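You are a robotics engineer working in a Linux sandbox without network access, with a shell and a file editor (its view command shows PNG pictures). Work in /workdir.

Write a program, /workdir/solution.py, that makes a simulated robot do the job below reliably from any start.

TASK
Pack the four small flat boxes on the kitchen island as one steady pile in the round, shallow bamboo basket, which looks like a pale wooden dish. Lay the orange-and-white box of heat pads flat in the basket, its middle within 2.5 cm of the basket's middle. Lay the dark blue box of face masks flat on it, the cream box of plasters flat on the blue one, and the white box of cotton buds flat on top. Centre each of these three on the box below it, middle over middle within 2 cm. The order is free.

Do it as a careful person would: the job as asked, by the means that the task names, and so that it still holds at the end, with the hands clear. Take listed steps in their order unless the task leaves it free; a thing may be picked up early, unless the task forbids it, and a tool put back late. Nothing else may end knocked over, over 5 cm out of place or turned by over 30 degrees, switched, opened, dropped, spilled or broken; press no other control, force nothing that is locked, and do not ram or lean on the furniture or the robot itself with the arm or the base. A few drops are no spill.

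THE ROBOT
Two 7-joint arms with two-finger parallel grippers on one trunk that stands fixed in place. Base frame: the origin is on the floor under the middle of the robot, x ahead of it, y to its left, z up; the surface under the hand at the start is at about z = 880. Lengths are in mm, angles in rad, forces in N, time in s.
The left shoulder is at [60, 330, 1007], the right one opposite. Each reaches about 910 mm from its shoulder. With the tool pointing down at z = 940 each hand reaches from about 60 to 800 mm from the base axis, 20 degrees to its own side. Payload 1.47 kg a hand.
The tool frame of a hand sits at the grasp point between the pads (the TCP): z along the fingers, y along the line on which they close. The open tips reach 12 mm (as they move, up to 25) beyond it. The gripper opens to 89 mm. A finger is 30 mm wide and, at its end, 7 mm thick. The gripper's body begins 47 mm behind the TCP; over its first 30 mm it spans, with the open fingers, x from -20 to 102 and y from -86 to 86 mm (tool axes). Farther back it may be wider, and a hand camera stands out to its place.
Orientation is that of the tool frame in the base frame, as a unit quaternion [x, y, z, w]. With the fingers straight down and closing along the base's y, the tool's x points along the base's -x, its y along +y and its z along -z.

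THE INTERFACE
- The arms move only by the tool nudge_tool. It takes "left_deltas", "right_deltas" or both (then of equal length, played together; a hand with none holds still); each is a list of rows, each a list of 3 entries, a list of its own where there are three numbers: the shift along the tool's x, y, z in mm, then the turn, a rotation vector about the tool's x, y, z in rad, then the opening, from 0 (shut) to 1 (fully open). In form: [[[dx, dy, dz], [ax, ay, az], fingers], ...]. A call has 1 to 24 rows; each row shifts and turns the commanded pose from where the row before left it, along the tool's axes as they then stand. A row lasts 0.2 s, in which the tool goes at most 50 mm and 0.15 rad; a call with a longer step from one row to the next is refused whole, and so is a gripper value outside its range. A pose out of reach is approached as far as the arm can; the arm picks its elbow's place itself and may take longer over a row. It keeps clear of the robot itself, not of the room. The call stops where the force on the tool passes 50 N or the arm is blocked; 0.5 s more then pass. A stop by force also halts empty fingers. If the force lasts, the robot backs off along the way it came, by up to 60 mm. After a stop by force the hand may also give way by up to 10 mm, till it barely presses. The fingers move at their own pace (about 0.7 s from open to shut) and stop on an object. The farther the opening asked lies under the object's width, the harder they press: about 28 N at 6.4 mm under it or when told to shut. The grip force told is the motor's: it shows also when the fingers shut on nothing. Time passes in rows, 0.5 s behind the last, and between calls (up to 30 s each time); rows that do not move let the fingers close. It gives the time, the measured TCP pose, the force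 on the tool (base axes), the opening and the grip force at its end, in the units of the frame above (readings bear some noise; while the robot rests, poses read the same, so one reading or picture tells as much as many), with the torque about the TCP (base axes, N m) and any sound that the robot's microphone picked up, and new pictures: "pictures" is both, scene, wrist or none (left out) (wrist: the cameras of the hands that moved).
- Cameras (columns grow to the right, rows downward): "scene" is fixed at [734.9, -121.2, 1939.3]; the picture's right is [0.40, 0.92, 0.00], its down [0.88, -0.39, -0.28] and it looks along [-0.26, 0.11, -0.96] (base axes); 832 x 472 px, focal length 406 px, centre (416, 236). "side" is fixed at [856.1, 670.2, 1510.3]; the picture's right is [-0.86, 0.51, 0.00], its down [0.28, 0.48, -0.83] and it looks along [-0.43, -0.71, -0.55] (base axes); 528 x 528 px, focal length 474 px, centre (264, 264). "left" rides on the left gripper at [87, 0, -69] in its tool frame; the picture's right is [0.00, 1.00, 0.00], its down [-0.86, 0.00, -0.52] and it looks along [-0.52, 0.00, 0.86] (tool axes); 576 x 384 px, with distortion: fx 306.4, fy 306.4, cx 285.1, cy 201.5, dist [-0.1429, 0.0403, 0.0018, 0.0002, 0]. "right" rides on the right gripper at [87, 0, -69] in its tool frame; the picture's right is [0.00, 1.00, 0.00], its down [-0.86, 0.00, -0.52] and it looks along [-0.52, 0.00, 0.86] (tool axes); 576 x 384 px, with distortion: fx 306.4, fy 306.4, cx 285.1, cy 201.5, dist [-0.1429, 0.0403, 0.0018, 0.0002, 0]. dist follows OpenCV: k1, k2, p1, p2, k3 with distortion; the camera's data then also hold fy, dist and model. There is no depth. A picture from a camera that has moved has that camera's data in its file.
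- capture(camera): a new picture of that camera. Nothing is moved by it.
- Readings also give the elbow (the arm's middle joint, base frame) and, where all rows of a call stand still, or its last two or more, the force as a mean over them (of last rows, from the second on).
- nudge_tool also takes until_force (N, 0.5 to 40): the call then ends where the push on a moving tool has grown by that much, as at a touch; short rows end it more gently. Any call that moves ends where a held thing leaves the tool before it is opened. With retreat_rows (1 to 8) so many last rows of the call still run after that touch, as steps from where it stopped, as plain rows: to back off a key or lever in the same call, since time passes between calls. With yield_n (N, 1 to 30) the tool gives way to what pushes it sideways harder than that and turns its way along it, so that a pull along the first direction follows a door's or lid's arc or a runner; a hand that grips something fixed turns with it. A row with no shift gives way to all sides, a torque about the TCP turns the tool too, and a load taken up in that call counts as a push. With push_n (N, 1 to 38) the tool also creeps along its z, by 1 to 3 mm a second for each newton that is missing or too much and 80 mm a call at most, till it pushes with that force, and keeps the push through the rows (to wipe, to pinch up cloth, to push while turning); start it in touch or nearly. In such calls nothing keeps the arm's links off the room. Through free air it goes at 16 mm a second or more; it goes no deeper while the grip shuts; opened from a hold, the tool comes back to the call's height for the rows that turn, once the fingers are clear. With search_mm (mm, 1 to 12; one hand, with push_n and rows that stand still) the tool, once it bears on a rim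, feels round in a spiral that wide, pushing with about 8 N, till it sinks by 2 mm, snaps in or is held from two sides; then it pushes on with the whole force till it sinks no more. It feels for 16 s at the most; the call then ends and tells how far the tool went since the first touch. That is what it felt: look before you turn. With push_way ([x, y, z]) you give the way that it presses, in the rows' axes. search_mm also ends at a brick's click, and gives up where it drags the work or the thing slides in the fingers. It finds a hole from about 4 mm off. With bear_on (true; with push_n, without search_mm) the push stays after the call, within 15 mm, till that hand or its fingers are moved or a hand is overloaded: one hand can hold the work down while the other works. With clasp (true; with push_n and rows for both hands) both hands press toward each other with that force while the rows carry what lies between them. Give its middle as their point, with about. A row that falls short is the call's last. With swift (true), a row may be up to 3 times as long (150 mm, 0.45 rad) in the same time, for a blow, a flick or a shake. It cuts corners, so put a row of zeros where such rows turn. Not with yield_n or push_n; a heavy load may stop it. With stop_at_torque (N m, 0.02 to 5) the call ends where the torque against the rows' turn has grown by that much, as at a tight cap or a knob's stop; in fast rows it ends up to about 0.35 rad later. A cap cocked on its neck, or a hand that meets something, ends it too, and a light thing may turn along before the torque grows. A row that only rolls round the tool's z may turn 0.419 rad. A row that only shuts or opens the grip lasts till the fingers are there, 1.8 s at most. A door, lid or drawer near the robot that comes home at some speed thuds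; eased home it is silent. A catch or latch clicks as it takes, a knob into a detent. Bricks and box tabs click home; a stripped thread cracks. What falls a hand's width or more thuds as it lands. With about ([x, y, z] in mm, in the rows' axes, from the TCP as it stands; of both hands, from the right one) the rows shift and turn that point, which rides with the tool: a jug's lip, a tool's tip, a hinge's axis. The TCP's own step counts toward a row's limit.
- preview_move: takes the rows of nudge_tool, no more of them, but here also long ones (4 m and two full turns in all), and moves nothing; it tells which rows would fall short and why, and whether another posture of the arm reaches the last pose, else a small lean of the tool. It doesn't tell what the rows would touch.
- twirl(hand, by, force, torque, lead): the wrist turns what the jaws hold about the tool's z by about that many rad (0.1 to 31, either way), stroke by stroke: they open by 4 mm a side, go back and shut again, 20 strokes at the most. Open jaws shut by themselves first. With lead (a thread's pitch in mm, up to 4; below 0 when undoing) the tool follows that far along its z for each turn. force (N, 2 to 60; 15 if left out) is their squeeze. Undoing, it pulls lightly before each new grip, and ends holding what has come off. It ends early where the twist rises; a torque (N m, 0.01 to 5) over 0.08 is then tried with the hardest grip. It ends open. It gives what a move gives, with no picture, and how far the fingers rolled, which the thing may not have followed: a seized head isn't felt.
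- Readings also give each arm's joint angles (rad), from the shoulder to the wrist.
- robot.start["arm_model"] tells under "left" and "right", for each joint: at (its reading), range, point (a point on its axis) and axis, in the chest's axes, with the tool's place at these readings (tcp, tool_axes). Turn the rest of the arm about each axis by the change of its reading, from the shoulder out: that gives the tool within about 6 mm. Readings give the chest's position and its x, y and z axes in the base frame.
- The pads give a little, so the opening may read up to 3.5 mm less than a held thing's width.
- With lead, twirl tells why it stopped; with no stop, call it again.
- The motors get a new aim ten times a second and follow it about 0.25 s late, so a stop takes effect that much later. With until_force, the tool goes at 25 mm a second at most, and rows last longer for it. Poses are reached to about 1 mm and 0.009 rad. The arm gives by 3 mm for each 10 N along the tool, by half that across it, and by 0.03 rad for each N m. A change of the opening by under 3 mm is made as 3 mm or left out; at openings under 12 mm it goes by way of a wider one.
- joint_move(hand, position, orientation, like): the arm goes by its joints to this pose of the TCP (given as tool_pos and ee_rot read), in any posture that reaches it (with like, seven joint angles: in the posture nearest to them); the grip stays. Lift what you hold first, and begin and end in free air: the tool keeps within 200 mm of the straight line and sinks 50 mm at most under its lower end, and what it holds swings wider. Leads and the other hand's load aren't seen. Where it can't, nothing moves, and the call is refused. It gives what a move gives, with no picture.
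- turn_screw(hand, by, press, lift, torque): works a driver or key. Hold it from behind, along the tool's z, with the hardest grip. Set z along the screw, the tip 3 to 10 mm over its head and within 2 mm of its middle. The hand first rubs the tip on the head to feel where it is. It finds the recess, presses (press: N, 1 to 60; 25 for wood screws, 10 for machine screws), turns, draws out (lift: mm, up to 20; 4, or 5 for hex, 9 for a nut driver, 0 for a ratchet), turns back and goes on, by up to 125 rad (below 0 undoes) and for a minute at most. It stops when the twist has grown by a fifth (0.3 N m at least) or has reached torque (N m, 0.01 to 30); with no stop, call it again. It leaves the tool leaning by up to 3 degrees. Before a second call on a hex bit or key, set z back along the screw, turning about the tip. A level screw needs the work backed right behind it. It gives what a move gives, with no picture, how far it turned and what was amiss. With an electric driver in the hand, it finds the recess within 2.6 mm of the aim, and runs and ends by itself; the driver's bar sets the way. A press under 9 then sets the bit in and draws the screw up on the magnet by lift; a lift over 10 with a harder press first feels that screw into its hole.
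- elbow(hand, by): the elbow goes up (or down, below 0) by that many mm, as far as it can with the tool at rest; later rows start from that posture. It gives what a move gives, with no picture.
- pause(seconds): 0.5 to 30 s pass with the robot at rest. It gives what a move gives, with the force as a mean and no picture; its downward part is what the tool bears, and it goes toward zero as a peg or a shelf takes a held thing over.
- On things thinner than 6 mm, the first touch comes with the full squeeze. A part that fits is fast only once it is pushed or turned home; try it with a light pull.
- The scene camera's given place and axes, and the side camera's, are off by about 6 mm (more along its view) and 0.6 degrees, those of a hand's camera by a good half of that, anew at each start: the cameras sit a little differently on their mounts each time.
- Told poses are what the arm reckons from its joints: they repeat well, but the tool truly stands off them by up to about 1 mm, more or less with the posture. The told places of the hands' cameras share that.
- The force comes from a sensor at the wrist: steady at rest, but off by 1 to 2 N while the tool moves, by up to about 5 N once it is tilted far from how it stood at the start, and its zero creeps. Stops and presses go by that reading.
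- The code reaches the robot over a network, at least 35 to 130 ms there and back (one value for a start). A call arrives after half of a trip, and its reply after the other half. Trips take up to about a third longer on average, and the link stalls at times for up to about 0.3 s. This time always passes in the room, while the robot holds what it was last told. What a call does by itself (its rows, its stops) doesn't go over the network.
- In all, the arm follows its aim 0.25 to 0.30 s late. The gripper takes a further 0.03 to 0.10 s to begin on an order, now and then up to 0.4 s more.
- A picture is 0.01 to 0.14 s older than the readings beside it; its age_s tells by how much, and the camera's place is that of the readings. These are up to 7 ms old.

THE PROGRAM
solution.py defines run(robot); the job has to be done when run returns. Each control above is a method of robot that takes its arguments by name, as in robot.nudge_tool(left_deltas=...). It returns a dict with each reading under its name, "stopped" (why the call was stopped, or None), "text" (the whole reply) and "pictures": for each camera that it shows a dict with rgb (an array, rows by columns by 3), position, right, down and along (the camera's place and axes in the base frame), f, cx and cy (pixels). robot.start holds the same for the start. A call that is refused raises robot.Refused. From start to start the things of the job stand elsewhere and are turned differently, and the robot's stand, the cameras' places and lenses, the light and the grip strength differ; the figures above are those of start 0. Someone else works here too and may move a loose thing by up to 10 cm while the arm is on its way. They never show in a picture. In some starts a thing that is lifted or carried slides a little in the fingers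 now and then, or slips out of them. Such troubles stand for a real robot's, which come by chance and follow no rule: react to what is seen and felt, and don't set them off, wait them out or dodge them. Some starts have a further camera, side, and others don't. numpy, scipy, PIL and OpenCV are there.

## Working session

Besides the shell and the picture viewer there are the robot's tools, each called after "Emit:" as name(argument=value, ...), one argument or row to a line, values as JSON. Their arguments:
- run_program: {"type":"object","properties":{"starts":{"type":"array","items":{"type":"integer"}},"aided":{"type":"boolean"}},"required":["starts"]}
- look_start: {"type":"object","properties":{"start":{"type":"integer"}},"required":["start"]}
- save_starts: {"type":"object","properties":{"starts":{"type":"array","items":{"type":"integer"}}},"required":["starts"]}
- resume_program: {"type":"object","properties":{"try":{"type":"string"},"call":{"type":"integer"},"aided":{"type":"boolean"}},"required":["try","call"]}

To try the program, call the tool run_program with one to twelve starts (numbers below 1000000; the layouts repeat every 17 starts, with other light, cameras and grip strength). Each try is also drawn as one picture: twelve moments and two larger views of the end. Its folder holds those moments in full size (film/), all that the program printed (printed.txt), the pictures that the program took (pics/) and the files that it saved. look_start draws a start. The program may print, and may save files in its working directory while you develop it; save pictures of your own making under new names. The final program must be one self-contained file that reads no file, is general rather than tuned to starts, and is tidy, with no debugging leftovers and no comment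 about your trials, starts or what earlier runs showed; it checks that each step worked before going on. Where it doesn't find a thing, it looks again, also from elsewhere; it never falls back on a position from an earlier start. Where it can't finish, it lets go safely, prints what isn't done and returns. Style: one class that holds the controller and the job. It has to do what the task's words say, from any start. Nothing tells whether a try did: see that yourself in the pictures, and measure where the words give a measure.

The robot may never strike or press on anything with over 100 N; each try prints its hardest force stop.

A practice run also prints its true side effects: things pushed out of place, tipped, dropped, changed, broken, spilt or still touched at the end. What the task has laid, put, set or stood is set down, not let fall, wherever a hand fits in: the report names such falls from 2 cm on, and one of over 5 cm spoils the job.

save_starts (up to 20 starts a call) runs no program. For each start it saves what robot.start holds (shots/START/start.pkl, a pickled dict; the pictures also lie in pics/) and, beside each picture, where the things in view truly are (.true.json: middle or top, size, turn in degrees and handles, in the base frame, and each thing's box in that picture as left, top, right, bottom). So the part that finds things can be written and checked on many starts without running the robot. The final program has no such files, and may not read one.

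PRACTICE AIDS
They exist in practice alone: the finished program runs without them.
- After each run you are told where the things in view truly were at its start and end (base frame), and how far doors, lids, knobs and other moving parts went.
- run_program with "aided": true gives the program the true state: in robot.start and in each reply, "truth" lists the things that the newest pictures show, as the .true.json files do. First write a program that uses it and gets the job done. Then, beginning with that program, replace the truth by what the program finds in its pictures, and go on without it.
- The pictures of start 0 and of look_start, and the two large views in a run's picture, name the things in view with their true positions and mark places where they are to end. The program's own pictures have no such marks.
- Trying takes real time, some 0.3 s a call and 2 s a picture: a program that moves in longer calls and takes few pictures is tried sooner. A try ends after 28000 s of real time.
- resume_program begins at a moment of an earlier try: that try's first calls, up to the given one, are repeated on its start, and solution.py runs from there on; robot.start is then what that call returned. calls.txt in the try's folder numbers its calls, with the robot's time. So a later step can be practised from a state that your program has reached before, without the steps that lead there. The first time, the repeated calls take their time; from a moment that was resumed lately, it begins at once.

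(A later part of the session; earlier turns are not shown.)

```bash
cd /workdir && wc -l main.py && sed -n 1,420p main.py
```

```text
965 main.py
"""Pile the four flat boxes in the bamboo basket.

The overhead camera gives rough places; the hand cameras give exact ones by fitting the print on
each box and the ring of the basket's rim. Each box is looked at until the fingers are round it,
measured again in the hand, set down by touch and then checked. Lengths are in mm.

A pose is a pair (position, rotation matrix). A box is a dict with its name, centre and frame;
the frame's columns run along the box, across it and out of its top.
"""
import base64
import itertools

import cv2
import numpy as np
from scipy.spatial.transform import Rotation

ORDER = ("heat pads", "face masks", "plasters", "cotton buds")
HALF = np.array([50.0, 35.0, 14.0])
HEIGHT = 28.0
TABLE = 880.0
BASKET_FLOOR, BASKET_TOP = TABLE + 5, TABLE + 49
RIM_Z, RIM_RADIUS, FLOOR_RADIUS = TABLE + 44, 114.5, 60.0
WORK_MIDDLE, WORK_HALF = np.array([560.0, 0.0, TABLE + HEIGHT]), (440, 520)

# The four printed tops side by side, as a grey PNG at 2 mm a pixel.
PRINTS = """
@@PRINTS@@
"""
PRINT_CHANNEL = dict(zip(ORDER, (2, 0, 2, 2)))
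SEARCH_STEP, SEARCH_RADIUS = 2.5, 25
GOOD_MATCH = 0.6
# The band of detail, in print pixels, that each stage of a fit goes by.
FAR_BANDS, CLOSE_BANDS = ((1.6, 3.0), (0.7, 3.0)), ((1.6, 3.0), (0.9, 1.8), (0.5, 1.0))

HANDS = ("left", "right")
PARK = {"left": (300.0, 450.0, 1150.0), "right": (300.0, -480.0, 1150.0)}
FULL_OPENING, GRIP_OPENING, HELD_WIDTH = 88.7, 62.0, 69.0
OPENINGS = (FULL_OPENING, 84.0, 80.0, 77.0)
WRIST_BEHIND, WRIST_ASIDE, ARM_REACH, WRIST_TURN = 247.0, 76.0, 630.0, 2.2
# How far the tips reach beyond the TCP, by opening.
TIP_REACH = ((0, 40, 69, 80, 89), (24.5, 24.0, 18.7, 15.4, 12.0))
# A finger's height over its tip, its thickness and its half width there.
FINGER = ((0, 7, 16), (11, 7, 16), (13, 13, 16), (25, 13, 16), (37, 13, 16), (44, 17, 13),
          (50, 21, 13), (65, 31, 9), (80, 42, 8))
BODY = np.array([(20, 50, -47), (-20, 50, -47), (-55, 20, -85), (102, 15, -75), (87, 15, -62)])
# Edges of a finger's outline as its camera sees them, with y counted from the pad.
FINGER_EDGES = (((-14.6, 0, -18), (-14.6, 0, 5)), ((-11, 0, 9.6), (10, 0, 9.6)),
                ((15.2, 2.5, 9), (15.2, 5, 9)), ((15.5, 7, 7), (15.5, 7, 1)),
                ((15.5, 8.1, -8), (15.5, 8.1, -20)))
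MOUNT_OFFSETS = np.stack(np.meshgrid(*[np.arange(-11, 11.1, 0.5)] * 3), -1).reshape(-1, 3)

UP = np.array([0.0, 0.0, 1.0])
DOWN = np.diag([1.0, -1.0, -1.0])
ANY_MOVE = np.eye(6)
LEVEL_MOVE, FLAT_MOVE = ANY_MOVE[[0, 1, 2, 5]], ANY_MOVE[[0, 1, 5]]
LEAST_ROOM = 2.5
CARRY_GAP = 26.0
CENTRED = 12.0
ATTEMPTS = 16


class Packer:
    """Sees, moves and does the job. A step that fails raises RuntimeError and is tried anew."""

    def __init__(self, robot):
        self.robot = robot
        self.readings = robot.start
        chest = np.array(robot.start["chest position"])
        self.shoulder = {h: chest + robot.start["arm_model"][h]["point"][0] for h in HANDS}
        self.opening = dict.fromkeys(HANDS, FULL_OPENING)
        self.mount_votes = {h: -1e-4 * np.linalg.norm(MOUNT_OFFSETS, axis=1) for h in HANDS}
        sheet = np.frombuffer(base64.b64decode(PRINTS), np.uint8)
        sheet = cv2.imdecode(sheet, cv2.IMREAD_GRAYSCALE).astype(np.float32) / 255
        self.prints = dict(zip(ORDER, np.hsplit(sheet, 4)))
        self.patterns = {}
        self.hand = None
        self.held = None
        self.basket = None
        self.boxes = {}
        self.pile = []
        self.spots = []
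        self.snags = []
        self.doubts = set()

    # Geometry

    @staticmethod
    def turn(axis, degrees):
        return Rotation.from_euler(axis, degrees, degrees=True).as_matrix()

    @staticmethod
    def heading(frame):
        return np.degrees(np.arctan2(frame[1, 0], frame[0, 0]))

    @staticmethod
    def lean(frame):
        return np.degrees(np.arccos(min(1.0, abs(frame[2, 2]))))

    @staticmethod
    def apart(a, b):
        return np.linalg.norm(a[:2] - b[:2])

    @staticmethod
    def corners(box):
        signs = np.array(list(itertools.product((-1, 1), repeat=3)))
        return box["centre"] + (signs * HALF) @ box["frame"].T

    def outline(self, box):
        corners = self.corners(box)
        return np.linspace(corners[:, None], corners[None], 9).reshape(-1, 3)

    @staticmethod
    def finger_points(opening):
        """Points on the two fingers in the tool frame, one array for each finger."""
        tip = np.interp(opening, *TIP_REACH)
        points = np.array([(x * half, opening / 2 + y * thick, tip - height)
                           for height, thick, half in FINGER for x in (-1, 0, 1) for y in (0, 1)])
        return points, points * (1, -1, 1)

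    def gaps(self, points, but):
        """How far each point is clear of the basket, of snags and of all boxes but one."""
        radius = np.linalg.norm(points[..., :2] - self.basket[:2], axis=-1)
        inside = np.interp(radius, (FLOOR_RADIUS, RIM_RADIUS), (BASKET_FLOOR, BASKET_TOP))
        gaps = np.maximum(radius - RIM_RADIUS - 1, points[..., 2] - inside)
        for snag in self.snags:
            offset = points - snag
            gaps = np.minimum(gaps, np.maximum(np.linalg.norm(offset[..., :2], axis=-1) - 8,
                                               offset[..., 2]))
        for box in self.boxes.values():
            if box["name"] != but:
                local = (points - box["centre"]) @ box["frame"]
                local[..., :2] = np.abs(local[..., :2])
                gaps = np.minimum(gaps, (local - HALF).max(-1))
        return gaps

    def hand_room(self, pose, opening, but):
        """How far a hand at a pose is clear of everything but one box."""
        points = np.vstack([*self.finger_points(opening), BODY, BODY * (1, -1, 1)])
        return self.gaps(pose[0] + points @ pose[1].T, but).min()

    def in_basket(self, box):
        return self.apart(box["centre"], self.basket) < RIM_RADIUS + 15

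    def on_table(self, box):
        return self.lean(box["frame"]) < 4 and abs(box["centre"][2] - HALF[2] - TABLE) < 4

    # Pictures

    def capture(self, camera):
        view = dict(self.robot.capture(camera=camera)["pictures"][camera])
        view["axes"] = np.array([view[key] for key in ("right", "down", "along")], float)
        view["position"] = np.array(view["position"], float)
        view["free"] = np.ones(view["rgb"].shape[:2], np.float32)
        view["close"] = camera in HANDS
        return view

    def look(self):
        """The working hand's picture, with its mount corrected and its fingers masked."""
        view = self.capture(self.hand)
        position, rotation = self.pose()
        if self.width() > FULL_OPENING - 2:
            self.mount_votes[self.hand] += self.vote_on_mount(view)
        view["position"] += rotation @ MOUNT_OFFSETS[self.mount_votes[self.hand].argmax()]
        for finger in self.finger_points(self.width()):
            self.hide(view, position + finger[finger[:, 2] > -40] @ rotation.T)
        return view

    def vote_on_mount(self, view):
        """How well the open fingers' outline fits the picture for each offset of the camera."""
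        position, rotation = self.pose()
        lines = np.array([np.linspace(a, b, 8) for a, b in FINGER_EDGES]) + (0, self.width() / 2, 0)
        lines = position + np.concatenate([lines, lines[:, ::-1] * (1, -1, 1)]) @ rotation.T
        pixels = self.project(view, lines)
        along = np.repeat(pixels[:, -1] - pixels[:, 0], 8, axis=0)
        outward = along[:, ::-1] * (1, -1) / np.linalg.norm(along, axis=1, keepdims=True)
        lines, pixels = lines.reshape(-1, 3), pixels.reshape(-1, 2)
        gain = np.array([((self.project(view, lines - axis) - pixels) * outward).sum(1)
                         for axis in rotation.T])
        across = pixels[:, None] + np.arange(-164, 165)[:, None] / 4 * outward[:, None]
        red = cv2.GaussianBlur(view["rgb"][..., 0].astype(np.float32), (0, 0), 0.8)
        profile = cv2.remap(red, across.astype(np.float32), None, cv2.INTER_LINEAR)
        step = np.maximum(profile[:, 8:] - profile[:, :-8], 0) * (profile[:, :-8] < 130)
        step /= step.max(1, keepdims=True) + 15
        index = np.clip(np.round(4 * MOUNT_OFFSETS @ gain).astype(int) + 160, 0, 320)
        return step[np.arange(len(step)), index].mean(1)

    @staticmethod
    def project(view, points):
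        local = (points - view["position"]) @ view["axes"].T
        depth = np.maximum(local[..., 2], 1.0)
        x, y = local[..., 0] / depth, local[..., 1] / depth
        if view.get("dist") is not None:
            k1, k2, p1, p2, k3 = view["dist"]
            r = np.minimum(x * x + y * y, 4.0)
            gain = 1 + r * (k1 + r * (k2 + r * k3))
            x, y = (x * gain + 2 * p1 * x * y + p2 * (r + 2 * x * x),
                    y * gain + 2 * p2 * x * y + p1 * (r + 2 * y * y))
        pixels = np.stack([view["cx"] + view["f"] * x, view["cy"] + view.get("fy", view["f"]) * y], -1)
        return np.clip(pixels, -2000, 2000).astype(np.float32)

    def hide(self, view, points):
        """Mask the part of the picture that a convex thing with these corners covers."""
        points = np.linspace(points[:, None], points[None], 5).reshape(-1, 3)
        outline = cv2.convexHull(self.project(view, points)).astype(np.int32)
        cv2.fillConvexPoly(view["free"], outline, 0.0)
        cv2.polylines(view["free"], [outline], True, 0.0, 6)

    @staticmethod
    def smooth(view, point, step):
        """The picture, blurred so that it may be sampled every step mm near a point."""
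        sigma = 0.4 * step * view["f"] / np.linalg.norm(point - view["position"])
        image = view["rgb"].astype(np.float32)
        return cv2.GaussianBlur(image, (0, 0), sigma) if sigma > 0.5 else image

    def sample(self, view, image, points):
        """The image's values at a grid of points, and where the camera has a free view of them."""
        pixels = self.project(view, points)
        return (cv2.remap(image, pixels, None, cv2.INTER_LINEAR, borderMode=cv2.BORDER_REPLICATE),
                cv2.remap(view["free"], pixels, None, cv2.INTER_LINEAR))

    @staticmethod
    def grid(middle, plane, half, step, margin):
        a, b = (np.arange(-n, n + 1) * step for n in np.ceil(np.array(half) / step) + margin)
        return middle + a[:, None, None] * plane[:, 0] + b[None, :, None] * plane[:, 1]

    # Finding the basket

    def find_basket(self, view, middle, half, least_seen=0.7):
        """The middle of the best ring of the rim's size that is as pale as the table, or None."""
        step = 1.5 if view["close"] else SEARCH_STEP
        middle, n = np.r_[middle[:2], RIM_Z], int(RIM_RADIUS / step) + 3
        points = self.grid(middle, np.eye(3), half, step, n)
        image, free = self.sample(view, self.smooth(view, middle, step), points)
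        free = cv2.erode(free, np.ones((5, 5)))
        down, across = np.gradient(cv2.GaussianBlur(image, (0, 0), 0.8), axis=(0, 1))
        field = np.dstack([(down ** 2 - across ** 2).sum(2), (2 * down * across).sum(2)])
        field *= (free / ((down ** 2 + across ** 2).sum(2) + 7))[..., None]
        x, y = np.mgrid[-n:n + 1, -n:n + 1].astype(np.float32)
        radius, angle = np.hypot(x, y), 2 * np.arctan2(y, x)
        ring = np.exp(-(radius - RIM_RADIUS / step) ** 2)
        ring /= ring.sum()
        scores = cv2.matchTemplate(field, np.dstack([ring * np.cos(angle), ring * np.sin(angle)]),
                                   cv2.TM_CCORR)
        scores /= np.maximum(cv2.matchTemplate(free, ring, cv2.TM_CCORR), least_seen)
        parts = (np.abs(radius * step - 0.85 * RIM_RADIUS) < 10, radius * step > RIM_RADIUS + 8)
        while scores.max() > 0.6:
            i, j = np.unravel_index(scores.argmax(), scores.shape)
            window = np.s_[i:i + 2 * n + 1, j:j + 2 * n + 1]
            wall, table = (image[window][part & (free[window] > 0.9), 1] for part in parts)
            if wall.size and table.size and np.median(wall) > 0.8 * np.median(table):
                return points[i + n, j + n]
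            cv2.circle(scores, (int(j), int(i)), int(25 / step), -1.0, -1)
        return None

    def glimpse_basket(self, view):
        """Tell whether a partly hidden rim is seen, and follow it if it has left its place."""
        if self.find_basket(view, self.basket, (5, 5), least_seen=0.25) is not None:
            return True
        middle = self.find_basket(view, self.basket, (110, 110), least_seen=0.45)
        if middle is not None:
            self.note_basket(middle)
        return middle is not None

    # Finding the boxes

    @staticmethod
    def edges(image, floor):
        """The directions of an image's edges; those much fainter than floor count little."""
        slope = np.dstack(np.gradient(cv2.GaussianBlur(image, (0, 0), 0.7)))
        return (slope / np.sqrt((slope ** 2).sum(2, keepdims=True) + floor ** 2)).astype(np.float32)

    def pattern(self, name, degrees):
        if (name, degrees) not in self.patterns:
            warp = cv2.getRotationMatrix2D((17, 24.5), degrees, 2 / SEARCH_STEP)
            warp[:, 2] += (SEARCH_RADIUS - 17, SEARCH_RADIUS - 24.5)
            wood = 0.8 if PRINT_CHANNEL[name] == 0 else 0.3
            image = cv2.warpAffine(cv2.GaussianBlur(self.prints[name], (0, 0), 0.5), warp,
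                                   (2 * SEARCH_RADIUS + 1,) * 2, borderValue=wood)
            field = self.edges(image, 0.05)
            self.patterns[name, degrees] = field / (field ** 2).sum()
        return self.patterns[name, degrees]

    def guesses(self, view, name, middle, half, plane, count):
        """The likeliest places of a box's top in a plane."""
        points = self.grid(middle, plane, half, SEARCH_STEP, SEARCH_RADIUS)
        image = self.smooth(view, middle, SEARCH_STEP)[..., PRINT_CHANNEL[name]]
        image, free = self.sample(view, image, points)
        field = self.edges(image, 6.0) * cv2.erode(free, np.ones((3, 3)))[..., None]
        turns = range(0, 360, 8)
        scores = np.array([cv2.matchTemplate(field, self.pattern(name, t), cv2.TM_CCORR) for t in turns])
        best = scores.max(0)
        for _ in range(count):
            i, j = np.unravel_index(best.argmax(), best.shape)
            frame = plane @ self.turn("z", turns[scores[:, i, j].argmax()])
            centre = points[i + SEARCH_RADIUS, j + SEARCH_RADIUS] - frame[:, 2] * HALF[2]
            yield dict(name=name, centre=centre, frame=frame, score=best[i, j])
            cv2.circle(best, (int(j), int(i)), 6, -1.0, -1)

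    @staticmethod
    def contrast(image, weight, blur, shade, floor):
        """A patch's detail as a unit vector, freed of shade and glare."""
        def mean(values, sigma):
            return (cv2.GaussianBlur(values * weight, (0, 0), sigma)
                    / (cv2.GaussianBlur(weight, (0, 0), sigma) + 1e-4))

        detail = mean(image, blur) - mean(image, shade)
        detail = (weight * detail / np.sqrt(mean(detail ** 2, 4.0) + floor ** 2)).ravel()
        return detail / (np.linalg.norm(detail) + 1e-6)

    def fit(self, view, box, moves, least_seen=0.35):
        """Move a box till its print lies best on the picture; moves are rows of (shift, turn)."""
        name = box["name"]
        image = self.smooth(view, box["centre"], 1.0)[..., PRINT_CHANNEL[name]].copy()
        x, y = np.mgrid[:100, :70] - (HALF[:2, None, None] - 0.5)
        face = np.dstack([x, y, np.full_like(x, HALF[2])])
        pixel = np.linalg.norm(box["centre"] - view["position"]) / view["f"]

        def placed(amounts):
            shift, turn = np.split(amounts @ moves, 2)
            return box["centre"] + shift, Rotation.from_rotvec(turn / HALF[0]).as_matrix() @ box["frame"]

        def patch(amounts):
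            centre, frame = placed(amounts)
            return [cv2.resize(values, (35, 50), interpolation=cv2.INTER_AREA)
                    for values in self.sample(view, image, centre + face @ frame.T)]

        def seen(amounts):
            return self.contrast(patch(amounts)[0], weight, blur, shade, 2.0)

        found = np.zeros(len(moves))
        for blur, shade in CLOSE_BANDS if view["close"] else FAR_BANDS:
            weight = np.pad(patch(found)[1][1:-1, 1:-1] > 0.99, 1).astype(np.float32)
            model = self.contrast(self.prints[name], weight, np.hypot(blur, 0.25 * pixel), shade, 0.03)
            for _ in range(8):
                slopes = np.array([seen(found + d) - seen(found - d) for d in 0.3 * np.eye(len(moves))]) / 0.6
                step = 1.3 * np.linalg.solve(slopes @ slopes.T + 1e-4 * np.eye(len(moves)),
                                             slopes @ (model - seen(found)))
                found += step / max(1.0, np.abs(step).max() / 3)
                if np.abs(step).max() < 0.1:
                    break
        centre, frame = placed(found)
        return dict(name=name, centre=centre, frame=frame,
                    score=float(seen(found) @ model) * min(1.0, weight.mean() / least_seen))

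    def confirm(self, view, guess):
        """The exact pose of the box near a guess, or None if it isn't there or is another box."""
        level = self.lean(guess["frame"]) < 1
        moves = FLAT_MOVE if not view["close"] else LEVEL_MOVE if level else ANY_MOVE
        box = self.fit(view, guess, moves)
        if view["close"] and box["score"] > 0.35:
            box = self.settle(view, self.fit(view, box, ANY_MOVE))
        if box["score"] < GOOD_MATCH:
            return None
        rivals = [self.fit(view, dict(box, name=name), FLAT_MOVE) for name in ORDER
                  if name != box["name"] and PRINT_CHANNEL[name] == PRINT_CHANNEL[box["name"]]]
        return None if any(rival["score"] > box["score"] for rival in rivals) else box

    def settle(self, view, box):
        """Make a box level, and put it at a resting height, where the picture agrees with that."""
        if self.lean(box["frame"]) > 12:
            return box
        level = self.fit(view, dict(box, frame=self.turn("z", self.heading(box["frame"]))), LEVEL_MOVE)
        if self.lean(box["frame"]) > 4 and level["score"] < box["score"] - 0.03:
            return box
        floor = (BASKET_FLOOR if self.basket is not None and self.in_basket(level) else TABLE) + HALF[2]
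        error = (level["centre"][2] - floor + HALF[2]) % HEIGHT - HALF[2]
        if abs(error) > 6:
            return level
        ray = level["centre"] - view["position"]
        return self.fit(view, dict(level, centre=level["centre"] - ray * error / ray[2]), FLAT_MOVE)

    def find_box(self, view, name, middle, half):
        """A box whose top lies about level with middle and within half of it, or None."""
        for guess in self.guesses(view, name, middle, half, np.eye(3), 4):
            box = self.confirm(view, guess) if guess["score"] > 0.22 else None
            if box:
                return box
        return None

    def find_fallen_box(self, view, name, middle):
        """Like find_box, for a box at any height and lean."""
        planes = [np.eye(3)] + [self.turn("z", way) @ self.turn("y", lean)
                                for lean in (20, 42) for way in range(0, 360, 45)]
        guesses = [guess for plane in planes for height in (30, 65, 100) for guess in
                   self.guesses(view, name, np.r_[middle[:2], TABLE + height], (130, 130), plane, 1)]
        for guess in sorted(guesses, key=lambda guess: -guess["score"])[:10]:
            box = self.confirm(view, guess)
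            if box:
                return box
        return None

    def find_again(self, view, box, half):
        return self.find_box(view, box["name"], box["centre"] + UP * HALF[2], (half, half))

    def still_there(self, view, box):
        seen = self.fit(view, box, LEVEL_MOVE, least_seen=0.18)
        return seen["score"] > 0.52 and np.linalg.norm(seen["centre"] - box["centre"]) < 9

    # Moving

    def pose(self):
        return (np.array(self.readings[self.hand + "_tool_pos"]),
                Rotation.from_quat(self.readings[self.hand + "_ee_rot"]).as_matrix())

    def width(self):
        return self.readings[self.hand + "_width"]

    def bearing(self, hand, position):
        x, y, _ = position - self.shoulder[hand]
        return np.arctan2(y, x)

    def angles(self, hand, position, rotation):
        """Heading, pitch and roll, with the heading counted so as to avoid the wrist's stop."""
        heading, pitch, roll = Rotation.from_matrix(rotation @ DOWN).as_euler("ZYX")
        bearing = self.bearing(hand, position)
        return np.array([bearing + (heading - bearing + np.pi) % (2 * np.pi) - np.pi, pitch, roll])

    def reaches(self, hand, position, rotation):
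        axis = rotation[:, 2]
        wrist = position - WRIST_BEHIND * axis - self.shoulder[hand]
```

```bash
cd /workdir && sed -n 420,965p main.py
```

```text
        wrist = position - WRIST_BEHIND * axis - self.shoulder[hand]
        stretch = np.hypot(wrist @ axis, np.linalg.norm(np.cross(wrist, axis)) - WRIST_ASIDE)
        twist = self.angles(hand, position, rotation)[0] - self.bearing(hand, position)
        return stretch < ARM_REACH and abs(twist) < WRIST_TURN

    def play(self, rows, **options):
        """Play rows of (shift, turn) at the present opening; tell why they stopped, if they did."""
        fingers = self.opening[self.hand] / FULL_OPENING
        rows = [[np.array(shift).tolist(), np.array(turn).tolist(), fingers] for shift, turn in rows]
        for first in range(0, len(rows), 24):
            deltas = {self.hand + "_deltas": rows[first:first + 24]}
            self.readings = self.robot.nudge_tool(pictures="none", **deltas, **options)
            if self.held and not self.gripping():
                name = self.held["name"]
                self.boxes[name], self.held = self.held_box(), None
                raise RuntimeError(f"the {name} slipped out of the fingers")
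            if self.readings["stopped"]:
                break
        return self.readings["stopped"]

    def rows(self, poses, step):
        """Rows that lead straight from pose to pose in steps of at most step mm."""
        rows, (position, rotation) = [], self.pose()
        for goal in poses:
            start = np.r_[position, self.angles(self.hand, position, rotation)]
            end = np.r_[goal[0], self.angles(self.hand, *goal)]
            shift, turn = np.split(end - start, 2)
            count = int(max(np.linalg.norm(shift) / step, np.linalg.norm(turn) / 0.115)) + 1
            for point in np.linspace(start, end, count + 1)[1:]:
                turned = Rotation.from_euler("ZYX", point[3:]).as_matrix() @ DOWN
                rows.append((rotation.T @ (point[:3] - position),
                             Rotation.from_matrix(rotation.T @ turned).as_rotvec()))
                position, rotation = point[:3], turned
        return rows

    def move(self, *poses):
        """Go through the poses in free air, and make sure that the last one is reached."""
        for path in (poses, poses[-1:]):
            stopped = self.play(self.rows(path, 25 if self.held else 40) + [np.zeros((2, 3))])
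            if stopped:
                raise RuntimeError(stopped)
            position, rotation = self.pose()
            miss = np.linalg.norm(position - poses[-1][0])
            if miss < 3 and Rotation.from_matrix(rotation.T @ poses[-1][1]).magnitude() < 0.03:
                return
        if miss > 8:
            raise RuntimeError(f"the {self.hand} hand fell {miss:.0f} mm short")

    def feel(self, goal, step, slack):
        """Go to a pose or till something is felt; give the distance that is left.

        A stop more than slack short of the pose counts only if it comes again at the same place.
        """
        left = np.inf
        for _ in range(4):
            stopped = self.play(self.rows([goal], step), until_force=3.0)
            before, left = left, np.linalg.norm(goal[0] - self.pose()[0])
            if not stopped or left < slack or before - left < 2:
                break
        return left

    def set_opening(self, opening):
        self.opening[self.hand] = opening
        self.play([np.zeros((2, 3))])

    def gripping(self):
        return abs(self.width() - HELD_WIDTH) < 3.5 and self.readings[self.hand + "_grasp_force"] > 3

    def skyline(self):
        return max([BASKET_TOP] + [self.corners(box)[:, 2].max() for box in self.boxes.values()])

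    def travel(self, goal):
        """Take the empty hand to a pose, over the top of everything."""
        position, rotation = self.pose()
        safe = self.skyline() + 45
        path = []
        if position[2] < safe:
            lifted = position + UP * (safe - position[2])
            backed = position + rotation[:, 2] * (safe - position[2]) / rotation[2, 2]
            path.append((lifted if self.reaches(self.hand, lifted, rotation) else backed, rotation))
        if goal[0][2] < safe:
            path.append((goal[0] + goal[1][:, 2] * (safe - goal[0][2]) / goal[1][2, 2], goal[1]))
        self.move(*path, goal)

    def park(self):
        if self.hand:
            self.travel((np.array(PARK[self.hand]), self.turn("z", 30) @ DOWN))
            self.hand = None

    def use(self, hand):
        if hand != self.hand:
            self.park()
            self.hand = hand

    def nearest_hand(self, point):
        return min(HANDS, key=lambda hand: self.apart(point, self.shoulder[hand]))

    def look_at(self, point, heading, distance=150.0):
        """A picture of a point from above, with the camera side of the hand at about a heading."""
        bearing = np.degrees(self.bearing(self.hand, point))
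        self.opening[self.hand] = FULL_OPENING
        for way, tilt in itertools.product((heading, bearing), range(12, 64, 4)):
            rotation = self.turn("z", way) @ self.turn("y", -tilt) @ DOWN
            pose = (point - distance * rotation[:, 2], rotation)
            if self.reaches(self.hand, *pose):
                self.travel(pose)
                return self.look()
        raise RuntimeError("a place to be looked at is out of reach")

    # Keeping track of the things

    def note_basket(self, middle):
        """Take a new place for the basket; what is piled in it has gone along with it."""
        if self.basket is not None and self.apart(middle, self.basket) > 8:
            for name in self.pile:
                self.boxes[name]["centre"] = self.boxes[name]["centre"] + middle - self.basket
        self.basket = middle

    def note_box(self, box):
        name = box["name"]
        if name in self.pile and not self.in_basket(box):
            del self.pile[self.pile.index(name):]
        if name not in self.pile:
            self.boxes[name] = box

    def note_all(self, view, names, basket):
        """Search a whole picture; a rough place replaces a known one only if it is far from it."""
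        middle = self.find_basket(view, WORK_MIDDLE, WORK_HALF) if basket else None
        if middle is not None and (self.basket is None or self.apart(middle, self.basket) > 25):
            self.note_basket(middle)
        for name in names:
            box = self.find_box(view, name, WORK_MIDDLE, WORK_HALF)
            known = self.boxes.get(name)
            if box and (not known or self.apart(box["centre"], known["centre"]) > 25):
                self.note_box(box)

    def missing(self):
        held = self.held and self.held["name"]
        return [name for name in ORDER if name not in self.boxes and name != held]

    def survey(self):
        """Find everything from overhead, and from other sides whatever is still missing."""
        held = self.held and self.held["name"]
        self.note_all(self.capture("scene"), [name for name in ORDER if name != held], True)
        if "side" in self.robot.start["pictures"] and (self.missing() or self.basket is None):
            self.note_all(self.capture("side"), self.missing(), self.basket is None)

    def sweep(self, name):
        """Pass a hand camera over the work area till the basket and this box are found."""
        places = [np.array([x, y, TABLE + HEIGHT]) for x, y in
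                  ((540, 0), (350, 120), (480, 280), (700, -200), (540, -260), (780, -30), (760, -400))]
        for place in places:
            if self.basket is not None and name in self.boxes:
                return
            self.use(self.nearest_hand(place))
            view = self.look_at(place, np.degrees(self.bearing(self.hand, place)), 250)
            self.note_all(view, self.missing(), self.basket is None)
            box = name not in self.boxes and self.find_fallen_box(view, name, place)
            if box:
                self.note_box(box)
        if self.basket is None or name not in self.boxes:
            raise RuntimeError("the basket isn't found" if self.basket is None else f"the {name} aren't found")

    def locate(self, name):
        """Measure a box, and what lies round it, with the hand that is to take it."""
        rough = self.boxes[name]
        hand, frame, _ = self.choose_hand(rough)
        self.use(hand)
        top = np.r_[rough["centre"][:2], rough["centre"][2] + HALF[2]]
        for swing, distance in ((0, 150), (0, 240), (45, 200), (-45, 200)):
            view = self.look_at(top, self.heading(frame) + swing, distance)
            box = self.find_again(view, rough, 130) or self.find_fallen_box(view, name, top)
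            if box:
                self.boxes[name] = box
                self.note_neighbours(view, box)
                return box
        del self.boxes[name]
        raise RuntimeError(f"the {name} aren't where they were")

    def note_neighbours(self, view, box):
        for other in list(self.boxes.values()):
            loose = other["name"] not in self.pile + [box["name"]]
            if loose and self.apart(other["centre"], box["centre"]) < 180:
                self.boxes[other["name"]] = self.find_again(view, other, 30) or other

    def support(self, level):
        """The point on which the box of this level of the pile belongs."""
        below = self.boxes[self.pile[level - 1]]["centre"] if level else self.basket
        return np.r_[below[:2], BASKET_FLOOR + level * HEIGHT]

    def well_laid(self, box, level):
        offset = box["centre"] - UP * HALF[2] - self.support(level)
        return self.lean(box["frame"]) < 4 and abs(offset[2]) < 7 and np.hypot(*offset[:2]) < CENTRED

    def inspect(self):
        """Look into the basket; a top box that doesn't lie well no longer counts as piled."""
        self.use(self.hand or self.nearest_hand(self.basket))
        heading = self.heading(self.pose()[1])
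        top = None
        for swing, distance in ((0, 150), (-35, 200), (35, 200)):
            point = self.support(len(self.pile))
            view = self.look_at(np.r_[point[:2], max(point[2], BASKET_TOP)], heading + swing, distance)
            middle = self.find_basket(view, self.basket, (120, 120), least_seen=0.45)
            if middle is not None:
                self.note_basket(middle)
            if self.pile:
                top = self.find_again(view, self.boxes[self.pile[-1]], 100) or top
            if middle is not None and (top or not self.pile):
                break
        if self.pile:
            name = self.pile[-1]
            self.boxes[name] = top or self.boxes[name]
            if not (top and self.well_laid(top, len(self.pile) - 1)):
                self.pile.pop()
                print(f"The {name} don't lie well and will be laid again.")

    # Taking a box

    def lay_frame(self, hand, grasp, point, heading):
        """A level frame, near a heading, in which a hand can hold a box over a point."""
        bearing = np.degrees(self.bearing(hand, point))
        now = bearing + (self.heading(self.pose()[1]) - bearing if hand == self.hand else 0)
        ways = sorted((heading, heading + 180), key=lambda way: -np.cos(np.radians(way - now)))
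        for way in ways + [bearing, bearing + 180]:
            frame = self.turn("z", way)
            rotation = frame @ grasp
            if self.reaches(hand, np.r_[point[:2], self.skyline() + CARRY_GAP + 25], rotation):
                return frame
        return None

    def choose_hand(self, box):
        """The hand, the box's frame as that hand meets it, and the least tilt that is in reach."""
        choices = []
        for hand, flip in itertools.product(HANDS, (0, 180)):
            frame = box["frame"] @ self.turn("z", flip)
            for tilt in range(0, 52, 3):
                grasp = self.turn("y", -tilt) @ DOWN
                if (self.reaches(hand, box["centre"] + 55 * frame[:, 2], frame @ grasp)
                        and self.lay_frame(hand, grasp, self.basket, self.heading(frame)) is not None):
                    cost = (tilt + self.lean(frame @ grasp) + 30 * (frame[0, 0] < 0)
                            + 0.05 * self.apart(box["centre"], self.shoulder[hand]))
                    choices.append((cost, hand, frame, grasp))
                    break
        if not choices:
            raise RuntimeError(f"the {box['name']} are out of reach")
        return min(choices, key=lambda choice: choice[0])[1:]

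    def plan_grasp(self, box, frame, grasp):
        """The room for the fingers, the TCP's place and the opening of the best grasp."""
        rotation = frame @ grasp
        shut = np.vstack(self.finger_points(HELD_WIDTH))
        depth = -(shut @ grasp.T)[:, 2].min() + 3 - HALF[2]
        plans = []
        for along, rise in itertools.product((0, -8, 8, -16, 16, -24, 24), (0, 3, 6, 10, 14)):
            position = box["centre"] + frame @ (along, 0, depth + rise)
            tips = position + shut @ rotation.T
            fits = min(tips[:, 2].min() - TABLE, self.gaps(tips, box["name"]).min())
            for opening in OPENINGS:
                room = min(self.hand_room((position, rotation), opening, box["name"]),
                           opening / 2 - HALF[1], 7 if fits > 1.5 else fits - 1.5)
                merit = room - 0.08 * abs(along) - 0.3 * rise - 0.01 * opening
                plans.append((merit, room, position, opening))
        return max(plans, key=lambda plan: (plan[1] >= LEAST_ROOM, plan[0]))[1:]

    def slide_clear(self, box, frame, grasp):
        """Draw a box by its top, as short a way as gives the fingers room beside it."""
        outline = self.outline(box)
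        now = min(self.gaps(outline, box["name"]).min(), 5)
        slides = []
        for distance, way in itertools.product((14, 22, 40), range(0, 360, 45)):
            shift = frame @ self.turn("z", way) @ (distance, 0, 0)
            if all(self.gaps(outline + shift * part, box["name"]).min() >= now - 1 for part in (0.5, 1)):
                room, position, _ = self.plan_grasp(dict(box, centre=box["centre"] + shift), frame, grasp)
                slides.append((room - 0.15 * distance - 0.3 * position[2], room, shift))
        _, room, shift = max(slides, key=lambda slide: slide[0], default=(0, 0, None))
        if room < LEAST_ROOM:
            return False
        rotation = frame @ grasp
        tips = np.vstack(self.finger_points(35)) @ rotation.T
        lowest = tips[tips[:, 2] < tips[:, 2].min() + 1].mean(0)
        contact = box["centre"] + UP * HALF[2] - lowest
        self.opening[self.hand] = 35
        self.move((contact + UP * 30, rotation))
        seen = self.find_again(self.look(), box, 20)
        if seen and self.apart(seen["centre"], box["centre"]) < 10:
            if self.feel((contact - UP * 6, rotation), 3, 11) < 12:
                count = int(np.linalg.norm(shift) / 4) + 1
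                rows = [np.zeros((2, 3))] * 2 + [(rotation.T @ shift / count, np.zeros(3))] * count
                self.play(rows, push_n=3.5, push_way=(rotation.T @ -UP).tolist())
                self.boxes[box["name"]] = dict(box, centre=box["centre"] + shift)
        self.play(self.rows([(self.pose()[0] + UP * 30, rotation)], 15))
        return True

    def reach_round(self, box, frame, grasp):
        """Bring the open fingers round a box, checking on the way that it is still there."""
        name, rotation, normal = box["name"], frame @ grasp, frame[:, 2]
        _, position, opening = self.plan_grasp(box, frame, grasp)
        self.opening[self.hand] = opening
        above = max(40.0, 55.0 - (box["centre"][2] - HALF[2] - TABLE))
        self.move((position + normal * above - 25 * rotation[:, 2], rotation),
                  (position + normal * above, rotation))
        seen = self.find_again(self.look(), box, 25)
        if not seen or np.linalg.norm(seen["centre"] - box["centre"]) > 8:
            return False
        position = position + seen["centre"] - box["centre"]
        if abs((position - self.pose()[0]) @ frame[:, 1]) > 1.5:
            self.move((position + normal * above, rotation))
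        left = self.feel((position, rotation), 6, 3)
        unmoved = self.still_there(self.look(), seen)
        if unmoved and left < 5:
            self.boxes[name] = seen
            return True
        if unmoved:
            self.snags += [self.pose()[0] + rotation @ finger[:6].mean(0)
                           for finger in self.finger_points(opening + 7)]
        self.move((self.pose()[0] + normal * above, rotation))
        return False

    def pick(self, name):
        self.snags, slides = [], 0
        for _ in range(6):
            box = self.locate(name)
            hand, frame, grasp = self.choose_hand(box)
            if hand != self.hand:
                continue
            room = self.plan_grasp(box, frame, grasp)[0]
            if room < LEAST_ROOM and self.on_table(box) and slides < 2:
                slides += 1
                if self.slide_clear(box, frame, grasp):
                    continue
            if self.reach_round(box, frame, grasp):
                break
        else:
            raise RuntimeError(f"the fingers can't get round the {name}")
        self.snags = []
        self.set_opening(GRIP_OPENING)
        if not self.gripping():
            self.set_opening(self.opening[self.hand])
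        if not self.gripping():
            raise RuntimeError(f"the grip on the {name} failed")
        box = self.boxes.pop(name)
        if self.on_table(box):
            self.spots.insert(0, dict(box, frame=frame))
        position, rotation = self.pose()
        self.held = dict(name=name, centre=rotation.T @ (box["centre"] - position) * (1, 0, 1),
                         frame=grasp.T @ self.turn("z", 0 if box["frame"][:, 0] @ frame[:, 0] > 0 else 180))

    # Laying a box

    def held_box(self):
        position, rotation = self.pose()
        return dict(name=self.held["name"], centre=position + rotation @ self.held["centre"],
                    frame=rotation @ self.held["frame"])

    def look_past_box(self):
        """Measure how the box now sits in the hand; give the picture with the box masked."""
        view = self.look()
        position, rotation = self.pose()
        x, y, z = rotation.T
        moves = np.array([np.r_[x, 0, 0, 0], np.r_[y, 0, 0, 0], np.r_[z, 0, 0, 0], np.r_[0, 0, 0, y]])
        box, best = self.held_box(), dict(score=0.0)
        for swing, sink in itertools.product((0, 10, -10, 22, -22), (0, 6, 12, 18)):
            guess = dict(box, centre=box["centre"] - UP * sink,
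                         frame=Rotation.from_rotvec(np.radians(swing) * y).as_matrix() @ box["frame"])
            best = max(best, self.fit(view, guess, moves), key=lambda fit: fit["score"])
            if best["score"] > 0.8:
                break
        if best["score"] > GOOD_MATCH:
            self.held.update(centre=rotation.T @ (best["centre"] - position), frame=rotation.T @ best["frame"])
        self.hide(view, self.corners(self.held_box()))
        return view

    def holding(self, bottom, frame):
        """The tool's pose that has the held box in a frame, with the middle of its underside at bottom."""
        rotation = frame @ self.held["frame"].T
        return bottom + UP * HALF[2] - rotation @ self.held["centre"], rotation

    def carry(self, bottom, frame):
        """Carry the held box to a place, as low as is clear of everything on the way."""
        box = self.held_box()
        start = np.r_[box["centre"][:2], self.corners(box)[:, 2].min()]
        high = self.skyline() + CARRY_GAP
        near = [other for other in self.boxes.values() if self.apart(other["centre"], start) < 190]
        first = max([BASKET_TOP] + [self.corners(other)[:, 2].max() for other in near]) + CARRY_GAP
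        position, rotation = self.pose()
        path = [(position + UP * (first - start[2]), rotation)] if start[2] < first else []
        way = np.linspace(start, bottom, 11)
        early = next((point for point in way[1:5] if self.apart(point, self.basket) < 210), way[5])
        if self.apart(start, bottom) > 30:
            path += [self.holding(np.r_[point[:2], high], frame) for point in (early, bottom)]
        self.move(*path, self.holding(bottom, frame))

    def set_down(self, bottom, frame, slack=4.0):
        """Lower the held box till it rests at about this place, and only then let it go."""
        beyond = 10.0
        left = self.feel(self.holding(bottom - UP * beyond, frame), 3, beyond + slack)
        if left > beyond + slack:
            self.look_past_box()
        if not self.readings["stopped"] or self.corners(self.held_box())[:, 2].min() > bottom[2] + slack + 2:
            self.move((self.pose()[0] + UP * 20, self.pose()[1]))
            return False
        self.let_go()
        return True

    def let_go(self):
        box, self.held = self.held_box(), None
        self.boxes[box["name"]] = box
        position, rotation = self.pose()
        self.set_opening(next((opening for opening in OPENINGS[1:]
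                               if self.hand_room((position, rotation), opening, box["name"]) > 2), OPENINGS[-1]))
        self.move((position + UP * 32, rotation))

    def held_frame(self, point, heading):
        """The held box's frame for laying it at a point, or None if that is out of reach."""
        flip = self.turn("z", 0 if self.held["frame"][0, 0] > 0 else 180)
        frame = self.lay_frame(self.hand, (self.held["frame"] @ flip).T, point, heading)
        return None if frame is None else frame @ flip

    def see_support(self, frame):
        """Look past the held box, from a few places; tell whether what it is to lie on is in order."""
        rotation = frame @ self.held["frame"].T
        way = self.turn("z", self.heading(rotation))[:, 0]
        for short in (66, 90, 50) if self.pile else (-10, -45, 25):
            place = self.support(len(self.pile)) - way * (short + self.lean(rotation))
            self.carry(np.r_[place[:2], self.skyline() + CARRY_GAP], frame)
            view = self.look_past_box()
            if self.still_there(view, self.boxes[self.pile[-1]]) if self.pile else self.glimpse_basket(view):
                return True
        return False

    def lay_on_pile(self):
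        """Lay the held box. A support that stays hidden after a fresh look at it is found by touch."""
        name, level = self.held["name"], len(self.pile)
        below = self.boxes[self.pile[-1]] if self.pile else self.held_box()
        frame = self.held_frame(self.support(level), self.heading(below["frame"]))
        if frame is None:
            raise RuntimeError(f"the place for the {name} is out of reach")
        if not self.see_support(frame) and name not in self.doubts:
            self.doubts.add(name)
            raise RuntimeError(f"what the {name} are to lie on isn't seen in its place")
        for _ in range(3):
            aim, basket = self.support(level), self.basket
            over = self.holding(np.r_[aim[:2], self.skyline() + CARRY_GAP], frame)
            self.move(over, self.holding(aim + UP * (CARRY_GAP if level else 45), frame))
            self.glimpse_basket(self.look_past_box())
            if self.apart(self.basket, basket) > 10:
                raise RuntimeError("the basket has been moved")
            self.move(self.holding(aim + UP * (18 if level else 22), frame))
            if self.set_down(aim, frame):
                self.pile.append(name)
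                self.doubts.discard(name)
                return
        raise RuntimeError(f"the {name} find no rest in the basket")

    def put_aside(self):
        """Set the held box down where a box has lain before; tell whether that could be done."""
        name, places = self.held["name"], []
        for spot in self.spots:
            bottom = np.r_[spot["centre"][:2], TABLE]
            frame = self.held_frame(bottom, self.heading(spot["frame"]))
            if frame is not None:
                room = min(self.gaps(self.outline(dict(spot, frame=frame)), name).min(),
                           self.hand_room(self.holding(bottom, frame), OPENINGS[-1], name), 10)
                places.append((room - 0.01 * self.apart(bottom, self.pose()[0]), room, bottom, frame))
        for _, room, bottom, frame in sorted(places, key=lambda place: -place[0]):
            if room > -1:
                self.carry(np.r_[bottom[:2], BASKET_TOP + CARRY_GAP], frame)
                self.look_past_box()
                if self.set_down(bottom, frame, slack=10):
                    return True
        return False

    # The job

    def next_box(self):
        """The box that the pile needs next, unless one has to be got out of the way first."""
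        wanted = ORDER[len(self.pile)]
        astray = [box for name, box in self.boxes.items() if name not in self.pile
                  and (self.in_basket(box) or not self.on_table(box))]
        return max(astray, key=lambda box: box["centre"][2])["name"] if astray else wanted

    def step(self):
        """Lay one more box, or clear one away; tell whether the pile is finished."""
        if len(self.pile) == len(ORDER):
            self.park()
            basket = self.basket
            self.survey()
            if self.basket is basket:
                return len(self.pile) == len(ORDER)
        else:
            if not self.held:
                self.sweep(ORDER[len(self.pile)] if self.basket is None else self.next_box())
                self.pick(self.next_box())
            if self.held["name"] == ORDER[len(self.pile)] == self.next_box():
                self.lay_on_pile()
            elif not self.put_aside():
                raise RuntimeError(f"there is no free place for the {self.held['name']}")
        self.inspect()
        return False

    def recover(self):
        """Get the hand empty and clear, and find out how things stand."""
        if self.held:
            self.survey()
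            if not self.put_aside():
                return
        elif self.hand:
            self.set_opening(max(self.opening[self.hand], 80))
        self.park()
        self.survey()
        if self.basket is not None and not any(
                self.in_basket(box) for name, box in self.boxes.items() if name not in self.pile):
            self.inspect()

    def let_go_safely(self):
        if self.held and not self.put_aside():
            position, rotation = self.pose()
            self.feel((np.r_[position[:2], TABLE + 10], rotation), 4, 0)
            self.let_go()
        self.park()

    def run(self):
        failures = (RuntimeError, self.robot.Refused)
        upset = True
        for hand in HANDS:
            self.use(hand)
        for _ in range(ATTEMPTS):
            try:
                if upset:
                    self.recover()
                upset = False
                if self.step():
                    print("Done: the four boxes are piled in the basket.")
                    return
            except failures as failure:
                print(f"Trying again: {failure}.")
                upset = True
        try:
            self.let_go_safely()
        except failures as failure:
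            print(f"The hand isn't clear: {failure}.")
        print("Not done:", ", ".join(ORDER[len(self.pile):]) or "the last check of the pile")


def run(robot):
    Packer(robot).run()
```

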